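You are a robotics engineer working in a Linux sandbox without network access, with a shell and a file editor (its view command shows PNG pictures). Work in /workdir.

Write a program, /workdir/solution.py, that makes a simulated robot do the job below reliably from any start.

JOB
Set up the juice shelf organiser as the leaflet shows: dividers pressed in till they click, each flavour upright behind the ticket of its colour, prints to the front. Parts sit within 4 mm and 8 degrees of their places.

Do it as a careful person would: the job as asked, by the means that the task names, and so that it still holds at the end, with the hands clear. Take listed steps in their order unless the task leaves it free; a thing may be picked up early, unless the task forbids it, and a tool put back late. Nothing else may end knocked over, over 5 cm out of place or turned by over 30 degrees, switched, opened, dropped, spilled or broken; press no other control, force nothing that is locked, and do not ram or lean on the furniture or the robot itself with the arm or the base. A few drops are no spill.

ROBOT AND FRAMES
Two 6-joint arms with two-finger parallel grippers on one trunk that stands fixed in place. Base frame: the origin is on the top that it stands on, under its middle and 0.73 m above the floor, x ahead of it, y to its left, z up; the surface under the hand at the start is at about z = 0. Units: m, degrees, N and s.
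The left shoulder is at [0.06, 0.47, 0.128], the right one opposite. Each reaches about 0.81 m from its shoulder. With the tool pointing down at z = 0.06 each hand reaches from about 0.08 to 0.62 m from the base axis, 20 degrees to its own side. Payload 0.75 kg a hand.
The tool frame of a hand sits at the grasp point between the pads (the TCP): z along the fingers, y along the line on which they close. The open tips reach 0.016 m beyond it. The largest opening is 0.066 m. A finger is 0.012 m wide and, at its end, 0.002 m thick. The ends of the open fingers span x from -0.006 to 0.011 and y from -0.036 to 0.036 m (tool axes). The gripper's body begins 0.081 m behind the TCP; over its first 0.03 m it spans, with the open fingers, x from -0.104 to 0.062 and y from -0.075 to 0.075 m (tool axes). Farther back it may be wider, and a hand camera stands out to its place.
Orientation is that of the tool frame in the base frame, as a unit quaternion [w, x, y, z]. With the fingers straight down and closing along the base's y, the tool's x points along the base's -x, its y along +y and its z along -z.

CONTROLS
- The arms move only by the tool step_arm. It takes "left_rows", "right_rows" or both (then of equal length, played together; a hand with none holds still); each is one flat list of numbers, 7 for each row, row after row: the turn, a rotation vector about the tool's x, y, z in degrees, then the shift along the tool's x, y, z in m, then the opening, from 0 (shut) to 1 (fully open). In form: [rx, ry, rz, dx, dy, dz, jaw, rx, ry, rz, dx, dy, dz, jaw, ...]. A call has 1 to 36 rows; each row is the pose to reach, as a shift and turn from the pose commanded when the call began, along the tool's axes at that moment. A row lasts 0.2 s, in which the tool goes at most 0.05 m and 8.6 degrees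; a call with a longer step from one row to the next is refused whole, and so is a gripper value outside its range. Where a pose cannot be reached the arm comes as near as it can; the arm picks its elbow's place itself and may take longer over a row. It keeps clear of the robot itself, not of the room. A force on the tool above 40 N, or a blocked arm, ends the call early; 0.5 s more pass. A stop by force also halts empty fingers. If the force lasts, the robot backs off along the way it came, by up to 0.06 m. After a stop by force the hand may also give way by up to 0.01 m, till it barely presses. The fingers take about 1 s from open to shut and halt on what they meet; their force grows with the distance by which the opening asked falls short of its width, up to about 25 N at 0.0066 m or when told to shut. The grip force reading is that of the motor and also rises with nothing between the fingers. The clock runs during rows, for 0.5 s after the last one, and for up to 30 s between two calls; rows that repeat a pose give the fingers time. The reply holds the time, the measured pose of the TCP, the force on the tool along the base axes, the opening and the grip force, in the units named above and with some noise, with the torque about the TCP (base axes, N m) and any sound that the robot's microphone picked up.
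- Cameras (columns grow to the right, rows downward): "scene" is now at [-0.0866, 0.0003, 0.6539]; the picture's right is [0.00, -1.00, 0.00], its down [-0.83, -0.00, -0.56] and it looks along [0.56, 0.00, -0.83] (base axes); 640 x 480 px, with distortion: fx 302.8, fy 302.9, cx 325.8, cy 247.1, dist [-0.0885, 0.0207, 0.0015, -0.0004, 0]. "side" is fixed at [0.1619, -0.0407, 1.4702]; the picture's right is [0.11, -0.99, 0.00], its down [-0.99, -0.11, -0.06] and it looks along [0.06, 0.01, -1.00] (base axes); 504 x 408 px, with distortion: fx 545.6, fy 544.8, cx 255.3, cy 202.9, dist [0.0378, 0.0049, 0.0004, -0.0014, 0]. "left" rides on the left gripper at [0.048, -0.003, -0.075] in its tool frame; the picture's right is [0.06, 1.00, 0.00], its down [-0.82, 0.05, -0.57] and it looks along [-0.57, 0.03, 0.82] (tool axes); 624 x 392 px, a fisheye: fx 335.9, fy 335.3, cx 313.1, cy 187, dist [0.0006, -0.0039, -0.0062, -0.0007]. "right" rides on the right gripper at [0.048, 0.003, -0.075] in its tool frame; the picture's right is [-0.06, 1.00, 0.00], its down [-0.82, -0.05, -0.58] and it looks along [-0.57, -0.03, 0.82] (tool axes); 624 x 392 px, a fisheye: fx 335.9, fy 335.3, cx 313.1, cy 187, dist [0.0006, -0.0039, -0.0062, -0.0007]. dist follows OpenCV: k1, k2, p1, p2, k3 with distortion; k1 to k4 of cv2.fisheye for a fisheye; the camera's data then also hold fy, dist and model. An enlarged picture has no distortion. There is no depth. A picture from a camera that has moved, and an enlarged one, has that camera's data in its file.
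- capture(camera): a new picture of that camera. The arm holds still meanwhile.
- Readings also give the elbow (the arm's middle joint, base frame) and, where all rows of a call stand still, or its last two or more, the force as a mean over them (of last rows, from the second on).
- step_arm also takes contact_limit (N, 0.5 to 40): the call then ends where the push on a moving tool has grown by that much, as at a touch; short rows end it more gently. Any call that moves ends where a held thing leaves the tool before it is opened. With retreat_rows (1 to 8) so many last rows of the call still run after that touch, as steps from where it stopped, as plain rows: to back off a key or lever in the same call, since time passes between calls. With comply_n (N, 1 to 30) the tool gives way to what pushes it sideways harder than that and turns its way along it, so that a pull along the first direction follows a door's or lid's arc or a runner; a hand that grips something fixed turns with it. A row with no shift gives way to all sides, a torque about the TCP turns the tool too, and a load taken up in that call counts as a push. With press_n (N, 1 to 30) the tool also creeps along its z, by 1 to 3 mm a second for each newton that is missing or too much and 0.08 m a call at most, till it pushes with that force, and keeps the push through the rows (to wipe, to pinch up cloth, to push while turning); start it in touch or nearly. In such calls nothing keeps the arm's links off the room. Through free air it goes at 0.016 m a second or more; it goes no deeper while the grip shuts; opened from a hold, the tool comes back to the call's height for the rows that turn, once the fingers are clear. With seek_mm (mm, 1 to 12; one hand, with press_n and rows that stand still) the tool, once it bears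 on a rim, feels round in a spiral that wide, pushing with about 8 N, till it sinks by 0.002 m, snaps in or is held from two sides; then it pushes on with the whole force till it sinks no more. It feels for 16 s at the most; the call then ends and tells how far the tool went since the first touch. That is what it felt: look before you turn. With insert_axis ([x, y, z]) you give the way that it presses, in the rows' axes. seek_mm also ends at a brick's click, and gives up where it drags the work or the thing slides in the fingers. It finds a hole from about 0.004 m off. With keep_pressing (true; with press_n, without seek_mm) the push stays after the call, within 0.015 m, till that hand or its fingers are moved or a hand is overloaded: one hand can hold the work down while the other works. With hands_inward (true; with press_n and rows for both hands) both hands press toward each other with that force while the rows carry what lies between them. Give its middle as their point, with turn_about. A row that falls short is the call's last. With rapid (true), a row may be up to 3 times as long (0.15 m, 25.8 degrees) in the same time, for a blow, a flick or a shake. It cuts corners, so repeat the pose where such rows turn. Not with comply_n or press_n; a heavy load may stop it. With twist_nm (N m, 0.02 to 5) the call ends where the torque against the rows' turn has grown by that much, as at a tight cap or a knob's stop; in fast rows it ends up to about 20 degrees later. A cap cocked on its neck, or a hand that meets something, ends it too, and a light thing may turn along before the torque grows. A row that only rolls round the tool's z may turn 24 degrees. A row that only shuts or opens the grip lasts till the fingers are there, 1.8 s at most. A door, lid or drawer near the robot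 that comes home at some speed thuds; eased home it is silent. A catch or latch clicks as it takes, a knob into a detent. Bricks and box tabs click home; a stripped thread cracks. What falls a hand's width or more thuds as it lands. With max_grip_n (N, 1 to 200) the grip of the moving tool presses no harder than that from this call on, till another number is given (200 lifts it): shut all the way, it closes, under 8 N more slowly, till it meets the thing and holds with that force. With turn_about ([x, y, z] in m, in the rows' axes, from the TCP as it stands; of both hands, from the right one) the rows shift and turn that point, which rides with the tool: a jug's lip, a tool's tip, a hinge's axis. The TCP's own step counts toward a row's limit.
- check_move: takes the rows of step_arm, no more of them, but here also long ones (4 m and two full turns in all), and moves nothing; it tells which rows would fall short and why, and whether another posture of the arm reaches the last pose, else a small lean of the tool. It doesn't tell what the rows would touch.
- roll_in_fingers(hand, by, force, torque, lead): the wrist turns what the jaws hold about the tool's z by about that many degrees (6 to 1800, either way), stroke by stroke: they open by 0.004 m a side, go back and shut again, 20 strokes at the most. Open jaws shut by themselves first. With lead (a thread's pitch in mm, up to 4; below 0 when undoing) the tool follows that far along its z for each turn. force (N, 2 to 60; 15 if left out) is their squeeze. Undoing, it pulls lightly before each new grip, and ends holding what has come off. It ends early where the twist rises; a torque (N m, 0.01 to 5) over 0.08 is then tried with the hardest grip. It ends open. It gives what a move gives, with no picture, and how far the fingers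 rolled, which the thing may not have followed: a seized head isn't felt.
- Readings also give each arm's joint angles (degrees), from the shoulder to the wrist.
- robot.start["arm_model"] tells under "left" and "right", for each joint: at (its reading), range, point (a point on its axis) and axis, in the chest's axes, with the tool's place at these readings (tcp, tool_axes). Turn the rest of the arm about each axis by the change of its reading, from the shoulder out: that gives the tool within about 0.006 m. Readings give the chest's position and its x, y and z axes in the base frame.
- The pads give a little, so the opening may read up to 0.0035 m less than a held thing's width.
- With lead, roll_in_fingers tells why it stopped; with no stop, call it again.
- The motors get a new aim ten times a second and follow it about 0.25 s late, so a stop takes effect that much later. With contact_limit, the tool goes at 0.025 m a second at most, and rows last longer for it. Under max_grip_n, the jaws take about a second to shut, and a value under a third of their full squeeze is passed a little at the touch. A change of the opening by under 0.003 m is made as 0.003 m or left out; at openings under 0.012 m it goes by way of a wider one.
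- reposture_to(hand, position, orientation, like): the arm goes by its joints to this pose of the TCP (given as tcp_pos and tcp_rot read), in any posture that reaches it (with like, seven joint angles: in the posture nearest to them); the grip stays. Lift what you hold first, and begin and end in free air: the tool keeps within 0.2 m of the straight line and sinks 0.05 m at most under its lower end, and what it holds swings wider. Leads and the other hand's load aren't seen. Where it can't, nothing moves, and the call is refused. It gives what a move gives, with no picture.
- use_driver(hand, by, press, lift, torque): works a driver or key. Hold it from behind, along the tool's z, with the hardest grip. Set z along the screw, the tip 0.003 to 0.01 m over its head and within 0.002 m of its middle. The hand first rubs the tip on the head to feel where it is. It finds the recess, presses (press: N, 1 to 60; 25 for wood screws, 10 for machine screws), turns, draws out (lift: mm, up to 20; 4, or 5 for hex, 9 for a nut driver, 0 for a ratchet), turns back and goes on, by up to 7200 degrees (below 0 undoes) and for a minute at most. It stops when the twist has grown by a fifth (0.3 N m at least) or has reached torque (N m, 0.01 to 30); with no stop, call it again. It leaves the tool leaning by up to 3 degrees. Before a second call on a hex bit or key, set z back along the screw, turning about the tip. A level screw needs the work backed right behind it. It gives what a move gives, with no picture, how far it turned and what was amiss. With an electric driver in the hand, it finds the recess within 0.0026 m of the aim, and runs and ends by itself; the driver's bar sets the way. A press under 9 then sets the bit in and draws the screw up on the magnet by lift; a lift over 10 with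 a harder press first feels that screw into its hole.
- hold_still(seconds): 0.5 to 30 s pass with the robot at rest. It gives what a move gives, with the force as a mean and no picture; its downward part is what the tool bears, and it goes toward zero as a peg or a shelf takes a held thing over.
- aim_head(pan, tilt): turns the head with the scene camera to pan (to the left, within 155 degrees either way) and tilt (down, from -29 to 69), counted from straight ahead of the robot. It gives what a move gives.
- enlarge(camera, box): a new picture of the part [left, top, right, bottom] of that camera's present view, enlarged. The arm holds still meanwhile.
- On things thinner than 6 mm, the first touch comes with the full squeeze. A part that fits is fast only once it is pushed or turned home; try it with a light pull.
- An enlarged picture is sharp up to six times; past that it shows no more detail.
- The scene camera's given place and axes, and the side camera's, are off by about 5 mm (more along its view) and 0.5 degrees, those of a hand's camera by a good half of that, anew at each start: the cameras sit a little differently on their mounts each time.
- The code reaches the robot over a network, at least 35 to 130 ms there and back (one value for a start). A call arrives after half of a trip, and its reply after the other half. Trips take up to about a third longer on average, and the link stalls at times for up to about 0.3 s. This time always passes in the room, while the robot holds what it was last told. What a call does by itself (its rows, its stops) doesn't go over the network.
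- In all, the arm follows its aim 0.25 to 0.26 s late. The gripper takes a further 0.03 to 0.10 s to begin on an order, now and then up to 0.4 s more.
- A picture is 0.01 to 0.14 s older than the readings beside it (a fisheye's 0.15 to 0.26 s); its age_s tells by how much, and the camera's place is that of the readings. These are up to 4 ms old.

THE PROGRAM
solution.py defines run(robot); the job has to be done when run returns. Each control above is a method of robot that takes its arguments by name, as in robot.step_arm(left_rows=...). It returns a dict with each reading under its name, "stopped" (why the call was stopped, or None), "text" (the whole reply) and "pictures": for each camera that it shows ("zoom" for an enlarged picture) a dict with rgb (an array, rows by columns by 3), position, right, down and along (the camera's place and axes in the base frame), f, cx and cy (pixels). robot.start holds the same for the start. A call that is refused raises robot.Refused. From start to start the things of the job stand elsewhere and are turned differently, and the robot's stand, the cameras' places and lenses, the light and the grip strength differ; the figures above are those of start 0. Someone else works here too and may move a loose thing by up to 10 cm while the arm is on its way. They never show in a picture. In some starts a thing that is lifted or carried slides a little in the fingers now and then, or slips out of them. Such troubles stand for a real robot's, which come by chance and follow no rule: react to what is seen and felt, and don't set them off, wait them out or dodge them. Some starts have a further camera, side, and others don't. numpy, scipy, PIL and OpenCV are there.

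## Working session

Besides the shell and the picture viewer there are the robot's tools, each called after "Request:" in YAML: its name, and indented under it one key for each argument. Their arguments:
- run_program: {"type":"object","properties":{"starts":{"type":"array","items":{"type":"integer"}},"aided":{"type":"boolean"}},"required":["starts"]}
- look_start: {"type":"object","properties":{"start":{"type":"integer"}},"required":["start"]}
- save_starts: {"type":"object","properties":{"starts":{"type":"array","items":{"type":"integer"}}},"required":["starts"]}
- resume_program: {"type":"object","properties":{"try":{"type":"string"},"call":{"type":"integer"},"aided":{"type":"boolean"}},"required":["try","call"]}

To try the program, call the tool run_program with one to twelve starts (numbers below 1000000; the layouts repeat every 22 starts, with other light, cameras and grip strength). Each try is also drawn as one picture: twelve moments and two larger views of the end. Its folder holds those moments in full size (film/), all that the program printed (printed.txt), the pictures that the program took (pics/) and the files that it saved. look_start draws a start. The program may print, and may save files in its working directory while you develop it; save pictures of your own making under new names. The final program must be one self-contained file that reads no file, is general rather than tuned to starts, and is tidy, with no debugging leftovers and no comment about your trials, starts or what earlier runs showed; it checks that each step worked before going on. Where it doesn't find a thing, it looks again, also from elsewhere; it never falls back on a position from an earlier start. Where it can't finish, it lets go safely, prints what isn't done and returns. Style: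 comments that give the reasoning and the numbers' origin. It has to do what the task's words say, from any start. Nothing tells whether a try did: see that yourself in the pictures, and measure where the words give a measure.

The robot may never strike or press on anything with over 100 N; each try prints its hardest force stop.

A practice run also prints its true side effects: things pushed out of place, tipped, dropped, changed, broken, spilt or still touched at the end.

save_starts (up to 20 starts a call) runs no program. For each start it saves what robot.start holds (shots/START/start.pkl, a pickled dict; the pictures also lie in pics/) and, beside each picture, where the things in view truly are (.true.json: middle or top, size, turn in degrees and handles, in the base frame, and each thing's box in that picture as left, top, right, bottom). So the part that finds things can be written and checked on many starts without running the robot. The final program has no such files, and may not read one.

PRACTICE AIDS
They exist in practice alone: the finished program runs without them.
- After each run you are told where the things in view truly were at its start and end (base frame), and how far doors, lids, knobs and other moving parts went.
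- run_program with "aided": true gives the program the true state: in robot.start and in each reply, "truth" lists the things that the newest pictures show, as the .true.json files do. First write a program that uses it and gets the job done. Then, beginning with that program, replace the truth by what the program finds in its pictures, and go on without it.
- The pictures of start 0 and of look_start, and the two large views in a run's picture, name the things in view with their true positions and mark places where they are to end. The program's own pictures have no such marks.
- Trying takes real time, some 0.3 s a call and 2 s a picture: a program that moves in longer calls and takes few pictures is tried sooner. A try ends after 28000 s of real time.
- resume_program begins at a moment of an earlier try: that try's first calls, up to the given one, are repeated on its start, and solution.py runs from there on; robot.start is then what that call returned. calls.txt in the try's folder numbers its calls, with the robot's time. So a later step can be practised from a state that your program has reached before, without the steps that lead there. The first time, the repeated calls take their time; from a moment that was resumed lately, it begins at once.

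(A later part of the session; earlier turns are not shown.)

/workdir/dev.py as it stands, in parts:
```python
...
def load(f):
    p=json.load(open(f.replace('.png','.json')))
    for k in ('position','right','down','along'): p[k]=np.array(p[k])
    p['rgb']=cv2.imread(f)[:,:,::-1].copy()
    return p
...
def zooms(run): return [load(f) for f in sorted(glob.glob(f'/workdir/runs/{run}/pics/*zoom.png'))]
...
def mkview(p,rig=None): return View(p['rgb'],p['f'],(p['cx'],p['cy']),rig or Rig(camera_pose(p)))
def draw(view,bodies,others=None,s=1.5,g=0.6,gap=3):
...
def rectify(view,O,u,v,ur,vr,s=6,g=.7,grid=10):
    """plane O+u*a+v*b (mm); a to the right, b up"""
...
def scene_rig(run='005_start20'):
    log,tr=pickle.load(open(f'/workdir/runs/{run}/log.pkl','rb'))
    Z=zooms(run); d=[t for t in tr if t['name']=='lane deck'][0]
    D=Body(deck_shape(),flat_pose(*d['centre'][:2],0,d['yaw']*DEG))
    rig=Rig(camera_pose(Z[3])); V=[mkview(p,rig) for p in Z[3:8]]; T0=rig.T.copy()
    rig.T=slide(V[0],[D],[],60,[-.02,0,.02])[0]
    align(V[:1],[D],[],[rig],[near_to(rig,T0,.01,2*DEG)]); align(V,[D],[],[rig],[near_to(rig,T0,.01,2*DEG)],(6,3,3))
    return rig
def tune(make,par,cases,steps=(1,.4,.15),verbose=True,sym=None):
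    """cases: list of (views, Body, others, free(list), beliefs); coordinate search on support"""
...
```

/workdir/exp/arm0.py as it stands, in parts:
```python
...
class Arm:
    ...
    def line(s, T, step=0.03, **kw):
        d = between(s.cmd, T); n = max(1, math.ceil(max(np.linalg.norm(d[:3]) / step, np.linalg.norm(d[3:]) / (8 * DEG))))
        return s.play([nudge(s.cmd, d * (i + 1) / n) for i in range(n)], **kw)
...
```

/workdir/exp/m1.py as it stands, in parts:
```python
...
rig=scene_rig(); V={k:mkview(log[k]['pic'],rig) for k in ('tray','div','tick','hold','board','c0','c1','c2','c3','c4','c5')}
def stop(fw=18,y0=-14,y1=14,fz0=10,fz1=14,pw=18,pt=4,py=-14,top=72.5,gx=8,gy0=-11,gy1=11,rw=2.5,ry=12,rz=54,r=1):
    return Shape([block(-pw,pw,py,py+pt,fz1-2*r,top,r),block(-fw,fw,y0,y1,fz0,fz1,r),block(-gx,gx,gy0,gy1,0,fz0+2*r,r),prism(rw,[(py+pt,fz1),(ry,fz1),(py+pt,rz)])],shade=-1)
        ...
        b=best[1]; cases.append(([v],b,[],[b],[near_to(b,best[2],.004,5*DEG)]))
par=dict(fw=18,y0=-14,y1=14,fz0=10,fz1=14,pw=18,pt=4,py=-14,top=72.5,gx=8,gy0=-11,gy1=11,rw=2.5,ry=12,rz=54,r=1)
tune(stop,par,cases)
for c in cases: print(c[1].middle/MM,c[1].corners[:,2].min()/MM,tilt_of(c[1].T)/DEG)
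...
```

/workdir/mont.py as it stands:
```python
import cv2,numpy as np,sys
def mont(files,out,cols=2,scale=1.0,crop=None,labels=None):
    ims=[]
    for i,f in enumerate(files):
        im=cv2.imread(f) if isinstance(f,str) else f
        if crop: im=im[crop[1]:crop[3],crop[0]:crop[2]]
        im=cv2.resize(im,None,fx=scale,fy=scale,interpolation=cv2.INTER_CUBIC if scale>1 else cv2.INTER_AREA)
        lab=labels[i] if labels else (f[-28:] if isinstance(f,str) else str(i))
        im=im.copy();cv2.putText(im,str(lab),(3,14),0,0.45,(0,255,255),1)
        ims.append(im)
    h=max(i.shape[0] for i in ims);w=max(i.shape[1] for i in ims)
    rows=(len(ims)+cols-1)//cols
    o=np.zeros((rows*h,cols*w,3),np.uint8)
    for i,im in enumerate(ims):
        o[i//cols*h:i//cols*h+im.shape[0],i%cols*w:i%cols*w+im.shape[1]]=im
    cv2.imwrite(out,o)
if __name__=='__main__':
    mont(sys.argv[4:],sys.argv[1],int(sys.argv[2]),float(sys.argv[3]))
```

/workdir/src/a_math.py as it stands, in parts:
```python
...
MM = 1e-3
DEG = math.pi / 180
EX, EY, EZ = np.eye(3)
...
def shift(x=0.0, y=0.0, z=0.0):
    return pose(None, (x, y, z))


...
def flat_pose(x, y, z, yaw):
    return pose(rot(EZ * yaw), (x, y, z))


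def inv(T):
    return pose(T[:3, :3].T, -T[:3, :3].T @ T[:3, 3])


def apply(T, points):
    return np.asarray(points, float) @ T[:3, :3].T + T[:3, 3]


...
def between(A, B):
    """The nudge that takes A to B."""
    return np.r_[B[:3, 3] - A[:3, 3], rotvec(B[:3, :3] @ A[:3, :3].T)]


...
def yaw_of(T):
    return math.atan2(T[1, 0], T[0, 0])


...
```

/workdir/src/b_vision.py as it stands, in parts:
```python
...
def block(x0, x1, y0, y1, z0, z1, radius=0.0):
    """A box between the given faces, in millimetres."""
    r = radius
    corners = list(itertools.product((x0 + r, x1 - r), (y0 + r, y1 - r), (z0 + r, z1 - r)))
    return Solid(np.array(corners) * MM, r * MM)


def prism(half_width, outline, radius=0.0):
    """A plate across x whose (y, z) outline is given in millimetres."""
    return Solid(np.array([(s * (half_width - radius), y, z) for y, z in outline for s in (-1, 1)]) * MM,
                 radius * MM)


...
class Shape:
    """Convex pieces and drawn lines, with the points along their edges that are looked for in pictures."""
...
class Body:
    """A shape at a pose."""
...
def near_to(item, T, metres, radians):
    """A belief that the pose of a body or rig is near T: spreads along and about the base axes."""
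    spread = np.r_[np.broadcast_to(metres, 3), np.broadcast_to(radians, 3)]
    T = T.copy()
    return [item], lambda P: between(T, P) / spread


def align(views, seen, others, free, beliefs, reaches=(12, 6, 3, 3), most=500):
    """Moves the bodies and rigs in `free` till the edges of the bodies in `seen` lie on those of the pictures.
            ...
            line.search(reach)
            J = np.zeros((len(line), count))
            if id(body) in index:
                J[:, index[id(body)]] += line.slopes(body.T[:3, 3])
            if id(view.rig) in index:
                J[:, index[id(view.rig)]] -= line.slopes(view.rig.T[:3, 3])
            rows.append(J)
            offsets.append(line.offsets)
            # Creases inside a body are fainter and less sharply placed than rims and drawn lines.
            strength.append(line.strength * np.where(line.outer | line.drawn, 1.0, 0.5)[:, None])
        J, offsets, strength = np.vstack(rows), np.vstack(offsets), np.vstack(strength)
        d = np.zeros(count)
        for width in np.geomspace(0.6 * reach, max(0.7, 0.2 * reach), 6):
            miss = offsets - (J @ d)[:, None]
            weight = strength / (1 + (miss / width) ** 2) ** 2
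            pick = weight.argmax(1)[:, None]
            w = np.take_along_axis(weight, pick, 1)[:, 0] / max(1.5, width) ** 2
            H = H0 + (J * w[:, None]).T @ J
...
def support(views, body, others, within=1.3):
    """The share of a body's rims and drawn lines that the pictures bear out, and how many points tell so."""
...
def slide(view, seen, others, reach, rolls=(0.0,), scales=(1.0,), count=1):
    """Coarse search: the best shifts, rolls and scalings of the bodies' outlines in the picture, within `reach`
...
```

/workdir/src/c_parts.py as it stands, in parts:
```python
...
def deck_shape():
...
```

View /workdir/v/a.png

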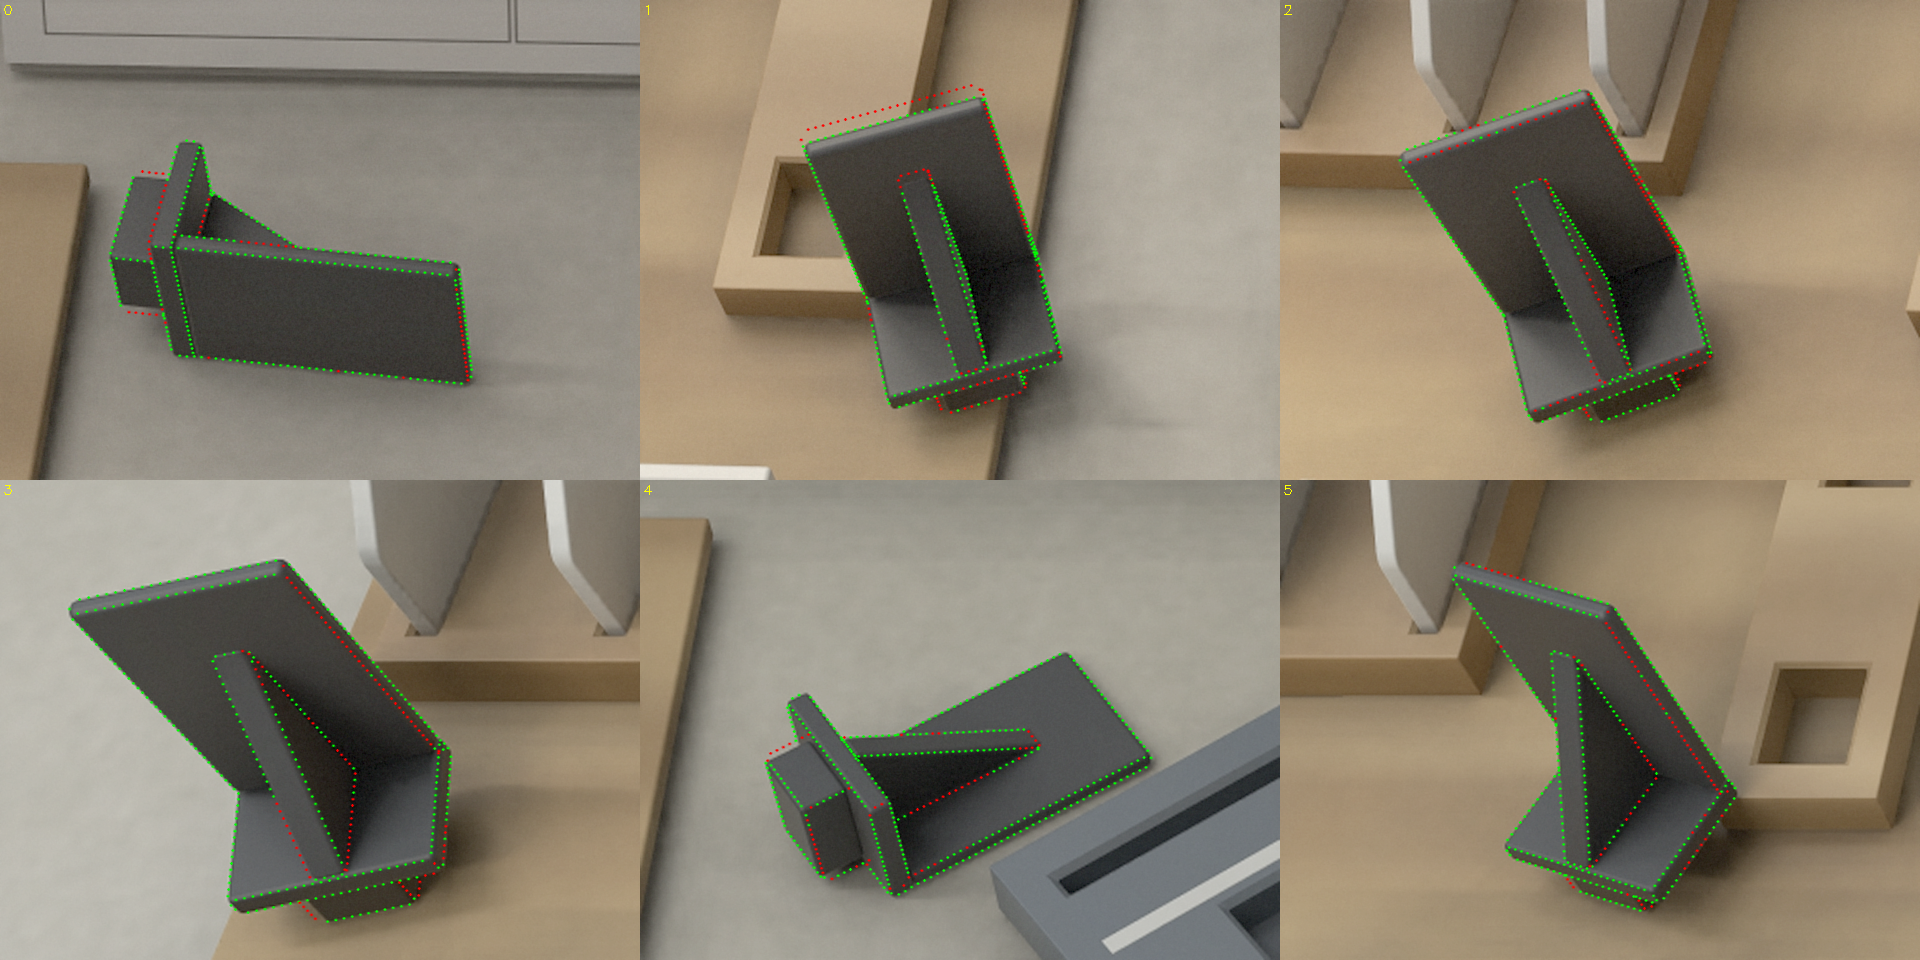

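```bash
cd /workdir; python3 - <<'E'
s=open('src/b_vision.py').read()
s=s.replace("np.where(line.outer | line.drawn, 1.0, 0.5)[:, None])","np.where(line.outer | line.drawn, 1.0, 0.4 * (reach < 6))[:, None])")
s=s.replace("# Creases inside a body are fainter and less sharply placed than rims and drawn lines.","# Creases inside a body are fainter than rims and drawn lines, and mislead a search from afar.")
open('src/b_vision.py','w').write(s)
s=open('exp/m1.py').read()
s=s.replace("par=dict(fw=18,y0=-14,y1=14,fz0=10,fz1=14,pw=18,pt=4,py=-14,top=72.5,gx=8,gy0=-11,gy1=11,rw=2.5,ry=12,rz=54,r=1)\ntune(stop,par,cases)","par=dict(fz0=9.5,fz1=14.5,pt=4,top=72.5,gx=8,gy0=-11,gy1=11,rw=3,ry=13,rz=54,r=1)\ntune(stop,par,cases,(.5,.2))")
s=s.replace("fz0=10,fz1=14,pw","fz0=9.5,fz1=14.5,pw").replace("rw=2.5,ry=12,rz=54,r=1):","rw=3,ry=13,rz=54,r=1):")
open('exp/m1.py','w').write(s)
E
./py exp/m1.py
cat > exp/m2.py <<'E'
from dev import *
log,tr=pickle.load(open('runs/006_start20/log.pkl','rb'))
rig=scene_rig(); V={k:mkview(log[k]['pic'],rig) for k in ('tray','div','tick','hold','board','c0','c1','c2','c3','c4','c5')}
def tray(bx=110,by=10,bh=20,rx0=-114,rx1=12,ry0=-13,ry1=143,rh=20,hx0=68,hx1=102,hy0=-45,hy1=135,hh=20,w=130,l=150,r=1):
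    return Shape([block(-w,w,-l,l,0,8,r),block(-bx,bx,-105-by,-105+by,8,bh),block(rx0,rx1,ry0,ry1,8,rh),block(hx0,hx1,hy0,hy1,8,hh)])
def divider(a=16,b=16,c=16,d=16,r=.5,h=52,l=70):
    return Shape([prism(2,[(-l+r,r),(l-r,r),(l-r,h-d),(l-c,h-r),(-l+a,h-r),(-l+r,h-b)],r)])
def ticket(w=25,h=46,t=2,r=.5): return Shape([block(-w,w,-t,t,0,h,r)])
T=Body(tray(),flat_pose(.32,.305,0,-90*DEG))
Dv=[Body(divider(),T.T@shift(x*MM,65*MM,8*MM)) for x in (-105,-69,-33,3)]
Tk=[Body(ticket(),T.T@shift(x*MM,-105*MM,8*MM)) for x in (-75,0,75)]
B=Body(Shape([block(-130,130,-150,150,0,8,1)]),flat_pose(.32,-.32,0,-90*DEG))
deck=Body(deck_shape(),flat_pose(.237,-.007,0,95*DEG)); DV=[mkview(p,rig) for p in zooms('005_start20')[3:8]]
allb=[T]+Dv+Tk; SV=[V[k] for k in ('tray','div','tick','hold')]
flat=lambda b:near_to(b,b.T,[.01,.01,1e-5],[1e-4,1e-4,.05])
def held(b): 
    G=inv(T.T)@b.T
    return [T,b],lambda A,P:between(A@G,P)/np.r_[1e-3,1e-3,1e-4,.02,.02,.005]
bel=[flat(T),flat(B),near_to(deck,deck.T,1e-5,1e-5),near_to(rig,rig.T,.005,.01)]+[held(b) for b in Dv+Tk]
T0=rig.T.copy()
align(SV+DV+[V['board']],allb+[deck,B],allb,[rig,B,deck]+allb,bel,(12,8,6,3,3))
print(between(T0,rig.T)/U,T.T[:3,3],yaw_of(T.T)/DEG,B.T[:3,3],yaw_of(B.T)/DEG)
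HV=[]
for k in ('r0','r3','r4','r5'):
    v=mkview(log[k]['pic']); T0=v.T.copy(); best=None
    for P in slide(v,allb,allb,90,np.arange(-6,7,2)*DEG,(.92,1,1.08),5):
        v.rig.T=P; align([v],allb,allb,[v.rig],[near_to(v.rig,T0,.03,6*DEG)],(20,12,6,3,3))
        s=sum(np.prod(support([v],b,allb)) for b in allb)
        if best is None or s>best[0]: best=(s,v.rig.T)
    v.rig.T=best[1]; HV.append(v)
for it in range(2):
    align(SV+HV,allb,allb,[v.rig for v in HV]+allb,[flat(T)]+[held(b) for b in Dv+Tk],(6,3,3))
    if it==0: pt=dict(bx=110,by=10,bh=20,rx0=-114,rx1=12,ry0=-13,ry1=143,rh=20,hx0=68,hx1=102,hy0=-45,hy1=135,hh=20,r=1); pd=dict(a=16,b=16,c=16,d=16,r=.5,h=52); pk=dict(w=25,h=46,t=2,r=.5)
    tune(tray,pt,[(SV+HV,T,allb,[],[])],(.5,.2))
    tune(divider,pd,[(SV+HV,b,allb,[],[]) for b in Dv],(.5,.2))
    tune(ticket,pk,[(SV+HV,b,allb,[],[]) for b in Tk],(.2,))
for b in Dv+Tk: print(between(np.eye(4),inv(T.T)@b.T)/U)
mont([draw(v,allb,s=1) for v in SV[:2]+HV],'v/a.png',3)
C=[]
for i,t in enumerate(t for t in tr if 'carton' in t['name']):
    C.append(Body(Shape([block(-23.5,23.5,-19,19,0,120,1.5)]),flat_pose(*t['centre'][:2],.008,t['yaw']*DEG)))
cases=[]
for i,b in enumerate(C):
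    bel=[near_to(b,b.T,[.003,.003,.0005],[.003,.003,.03])]
    align([V['c%d'%i]],[b],C,[b],bel,(12,6,3,3)); cases.append(([V['c%d'%i]],b,C,[b],bel))
tune(lambda w,d,h,r:Shape([block(-w,w,-d,d,0,h,r)]),dict(w=23.5,d=19,h=120,r=1.5),cases,(.3,))
print([np.round(b.middle/MM,1) for b in C])
ims=[]
for i,(O,u,v,ur,vr) in ((5,((0,-19,0),EX,EZ,(-30,30),(-5,125))),(5,((0,19,0),-EX,EZ,(-30,30),(-5,125))),(2,((0,19,0),-EX,EZ,(-30,30),(-5,125))),(0,((23.5,0,0),EY,EZ,(-25,25),(-5,125))),(0,((-23.5,0,0),-EY,EZ,(-25,25),(-5,125))),(3,((23.5,0,0),EY,EZ,(-25,25),(-5,125))),(1,((0,0,120),EX,EY,(-30,30),(-25,25))),(4,((0,0,120),EX,EY,(-30,30),(-25,25)))):
    Tc=C[i].T; n=Tc[:3,:3]@np.cross(u,v)
    if n@(rig.T[:3,3]-Tc[:3,3])>0: ims.append(rectify(V['c%d'%i],apply(Tc,np.array(O)*MM),Tc[:3,:3]@u,Tc[:3,:3]@v,ur,vr,5))
mont(ims,'v/b.png',6)
E
time ./py exp/m2.py
```

```text
0.673 {'fz0': 10.7, 'fz1': 16.0, 'pt': 4.0, 'top': 73.0, 'gx': 7.9, 'gy0': -10.0, 'gy1': 11.8, 'rw': 3.0, 'ry': 13.0, 'rz': 55.2, 'r': 1.5}
[433.68 126.02  20.67] 2.1147604037641683 90.64201411091608
[267.78 183.31  40.71] 4.131359544496555 0.3699122789058521
[267.42 296.58  41.77] 5.205368365673094 0.3442246918200021
[323.79 454.59  44.21] 7.688778544912577 0.13910206326240251
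[454.09 158.25  11.71] -2.4263926866673753 89.88932994280457
[321.64 297.94  44.94] 7.863515391762729 5.283912790879239
[ 1.11  0.4   0.71 -0.04  0.1  -0.  ] [0.32 0.31 0.  ] -89.69388171564393 [ 0.32 -0.32 -0.  ] -89.63644334755357
0.687 {'bx': 108.8, 'by': 11.0, 'bh': 21.8, 'rx0': -114.0, 'rx1': 10.5, 'ry0': -11.9, 'ry1': 143.8, 'rh': 20.4, 'hx0': 68.2, 'hx1': 102.0, 'hy0': -45.4, 'hy1': 135.1, 'hh': 19.7, 'r': 1.0}
0.837 {'a': 15.8, 'b': 16.5, 'c': 16.0, 'd': 16.5, 'r': 0.5, 'h': 52.0}
0.917 {'w': 24.8, 'h': 46.0, 't': 2.0, 'r': 0.5}
0.730 {'bx': 108.8, 'by': 11.0, 'bh': 21.8, 'rx0': -113.3, 'rx1': 11.2, 'ry0': -12.4, 'ry1': 142.8, 'rh': 21.6, 'hx0': 68.2, 'hx1': 102.0, 'hy0': -45.2, 'hy1': 135.1, 'hh': 19.7, 'r': 0.8}
0.841 {'a': 16.3, 'b': 16.0, 'c': 16.0, 'd': 17.0, 'r': 0.5, 'h': 52.0}
0.930 {'w': 24.8, 'h': 46.0, 't': 2.0, 'r': 0.5}
[-104.92   64.83    8.     -0.01    0.08    0.03]
[-68.96  64.8    8.04  -0.05   0.14   0.03]
[-32.77  64.79   7.97  -0.11  -0.13   0.05]
[ 3.02 64.95  7.97 -0.09  0.14  0.04]
[ -74.8  -105.12    7.98    0.06   -0.15   -0.34]
[   0.24 -105.05    7.98    0.18   -0.25   -0.35]
[  75.17 -105.03    7.98    0.23   -0.13   -0.24]
0.571 {'w': 23.2, 'd': 19.0, 'h': 120.3, 'r': 1.5}
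[array([ 269.4, -336.3,   68.1]), array([ 178.8, -320.4,   68.1]), array([ 180.7, -234.3,   68. ]), array([ 383.3, -391. ,   68. ]), array([ 287.7, -220.3,   68.1]), array([ 465.2, -374.7,   68.4])]
real	0m33.265s
user	0m33.092s
sys	0m0.156s
```

View /workdir/v/b.png

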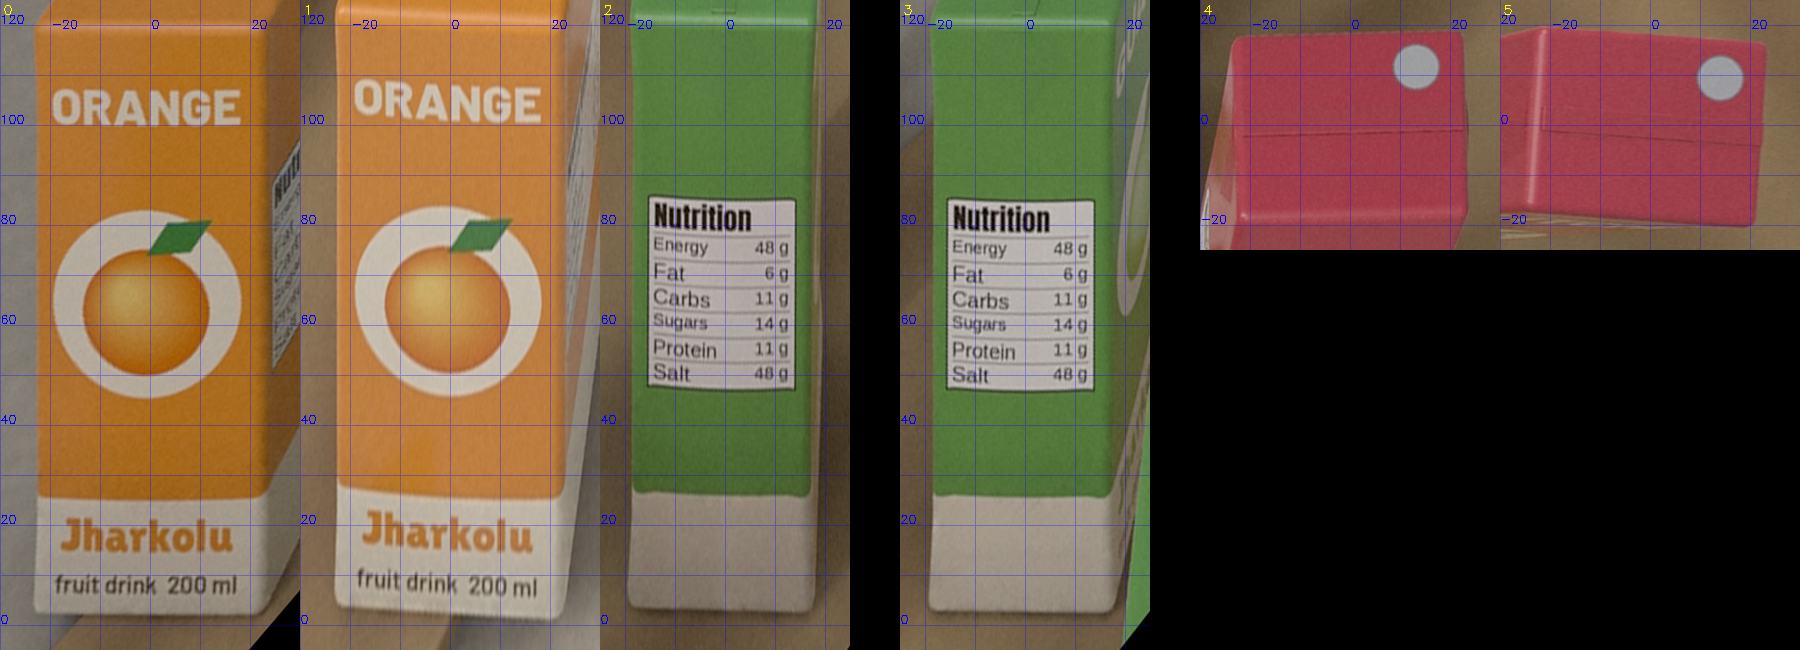

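```bash
cd /workdir && ls -la . src exp && cat src/a_math.py
```

```text
.:
total 64
drwxr-xr-x  9 agent agent 4096 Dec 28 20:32 .
drwxr-xr-x 22 root  root  4096 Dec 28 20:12 ..
-rw-r--r--  1 agent agent 3705 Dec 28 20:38 dev.py
drwxr-xr-x  2 agent agent 4096 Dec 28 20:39 exp
-rw-r--r--  1 agent agent  896 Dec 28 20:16 mont.py
drwxr-xr-x  2 agent agent 4096 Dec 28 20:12 pics
-rwxr-xr-x  1 agent agent  110 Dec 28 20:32 py
drwxr-xr-x  7 agent agent 4096 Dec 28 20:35 runs
drwxr-xr-x 24 agent agent 4096 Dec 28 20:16 shots
-rw-r--r--  1 agent agent 9075 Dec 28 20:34 solution.py
drwxr-xr-x  2 agent agent 4096 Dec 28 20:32 src
drwxr-xr-x  3 agent agent 4096 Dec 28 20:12 start0
drwxr-xr-x  2 agent agent 4096 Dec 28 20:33 v

exp:
total 420
drwxr-xr-x 2 agent agent   4096 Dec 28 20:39 .
drwxr-xr-x 9 agent agent   4096 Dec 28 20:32 ..
-rw-r--r-- 1 agent agent   3608 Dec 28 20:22 arm0.py
-rw-r--r-- 1 agent agent   2236 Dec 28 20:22 e1.py
-rw-r--r-- 1 agent agent   3633 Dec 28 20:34 e2.py
-rw-r--r-- 1 agent agent   1444 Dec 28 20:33 k1.py
-rw-r--r-- 1 agent agent   2161 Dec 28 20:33 k2.py
-rw-r--r-- 1 agent agent   1209 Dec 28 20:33 k3.py
-rw-r--r-- 1 agent agent    598 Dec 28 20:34 k4.py
-rw-r--r-- 1 agent agent 381384 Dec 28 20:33 kin1.pkl
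-rw-r--r-- 1 agent agent   1511 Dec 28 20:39 m1.py
-rw-r--r-- 1 agent agent   3601 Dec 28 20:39 m2.py

src:
total 36
drwxr-xr-x 2 agent agent  4096 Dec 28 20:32 .
drwxr-xr-x 9 agent agent  4096 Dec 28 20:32 ..
-rw-r--r-- 1 agent agent  1834 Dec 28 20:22 a_math.py
-rw-r--r-- 1 agent agent 18140 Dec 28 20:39 b_vision.py
-rw-r--r-- 1 agent agent   537 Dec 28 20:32 c_parts.py
import itertools
import math

import cv2
import numpy as np
from scipy.optimize import least_squares
from scipy.spatial import ConvexHull, cKDTree
from scipy.spatial.transform import Rotation

# ------------------------------------------------------------------ poses
# A pose is a 4 x 4 matrix.  Lengths are metres and angles radians, unless a name says otherwise.

MM = 1e-3
DEG = math.pi / 180
EX, EY, EZ = np.eye(3)


def unit(v):
    v = np.asarray(v, float)
    return v / np.maximum(np.linalg.norm(v, axis=-1, keepdims=True), 1e-12)


def rot(vector):
    return cv2.Rodrigues(np.asarray(vector, float))[0]


def rotvec(R):
    return Rotation.from_matrix(R[:3, :3]).as_rotvec()


def pose(R=None, p=(0, 0, 0)):
    T = np.eye(4)
    if R is not None:
        T[:3, :3] = R
    T[:3, 3] = p
    return T


def shift(x=0.0, y=0.0, z=0.0):
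    return pose(None, (x, y, z))


def turn(axis, angle):
    return pose(rot(np.asarray(axis, float) * angle))


def flat_pose(x, y, z, yaw):
    return pose(rot(EZ * yaw), (x, y, z))


def inv(T):
    return pose(T[:3, :3].T, -T[:3, :3].T @ T[:3, 3])


def apply(T, points):
    return np.asarray(points, float) @ T[:3, :3].T + T[:3, 3]


def nudge(T, d):
    """T shifted by d[:3] and turned about its own origin by d[3:], both in the outer axes."""
    return pose(rot(d[3:]) @ T[:3, :3], T[:3, 3] + d[:3])


def between(A, B):
    """The nudge that takes A to B."""
    return np.r_[B[:3, 3] - A[:3, 3], rotvec(B[:3, :3] @ A[:3, :3].T)]


def apart(A, B):
    """Distance and angle between two poses."""
    d = between(A, B)
    return np.linalg.norm(d[:3]), np.linalg.norm(d[3:])


def yaw_of(T):
    return math.atan2(T[1, 0], T[0, 0])


def tilt_of(T):
    return math.acos(min(1.0, max(-1.0, T[2, 2])))


def wrap(angle):
    return (angle + math.pi) % (2 * math.pi) - math.pi
```

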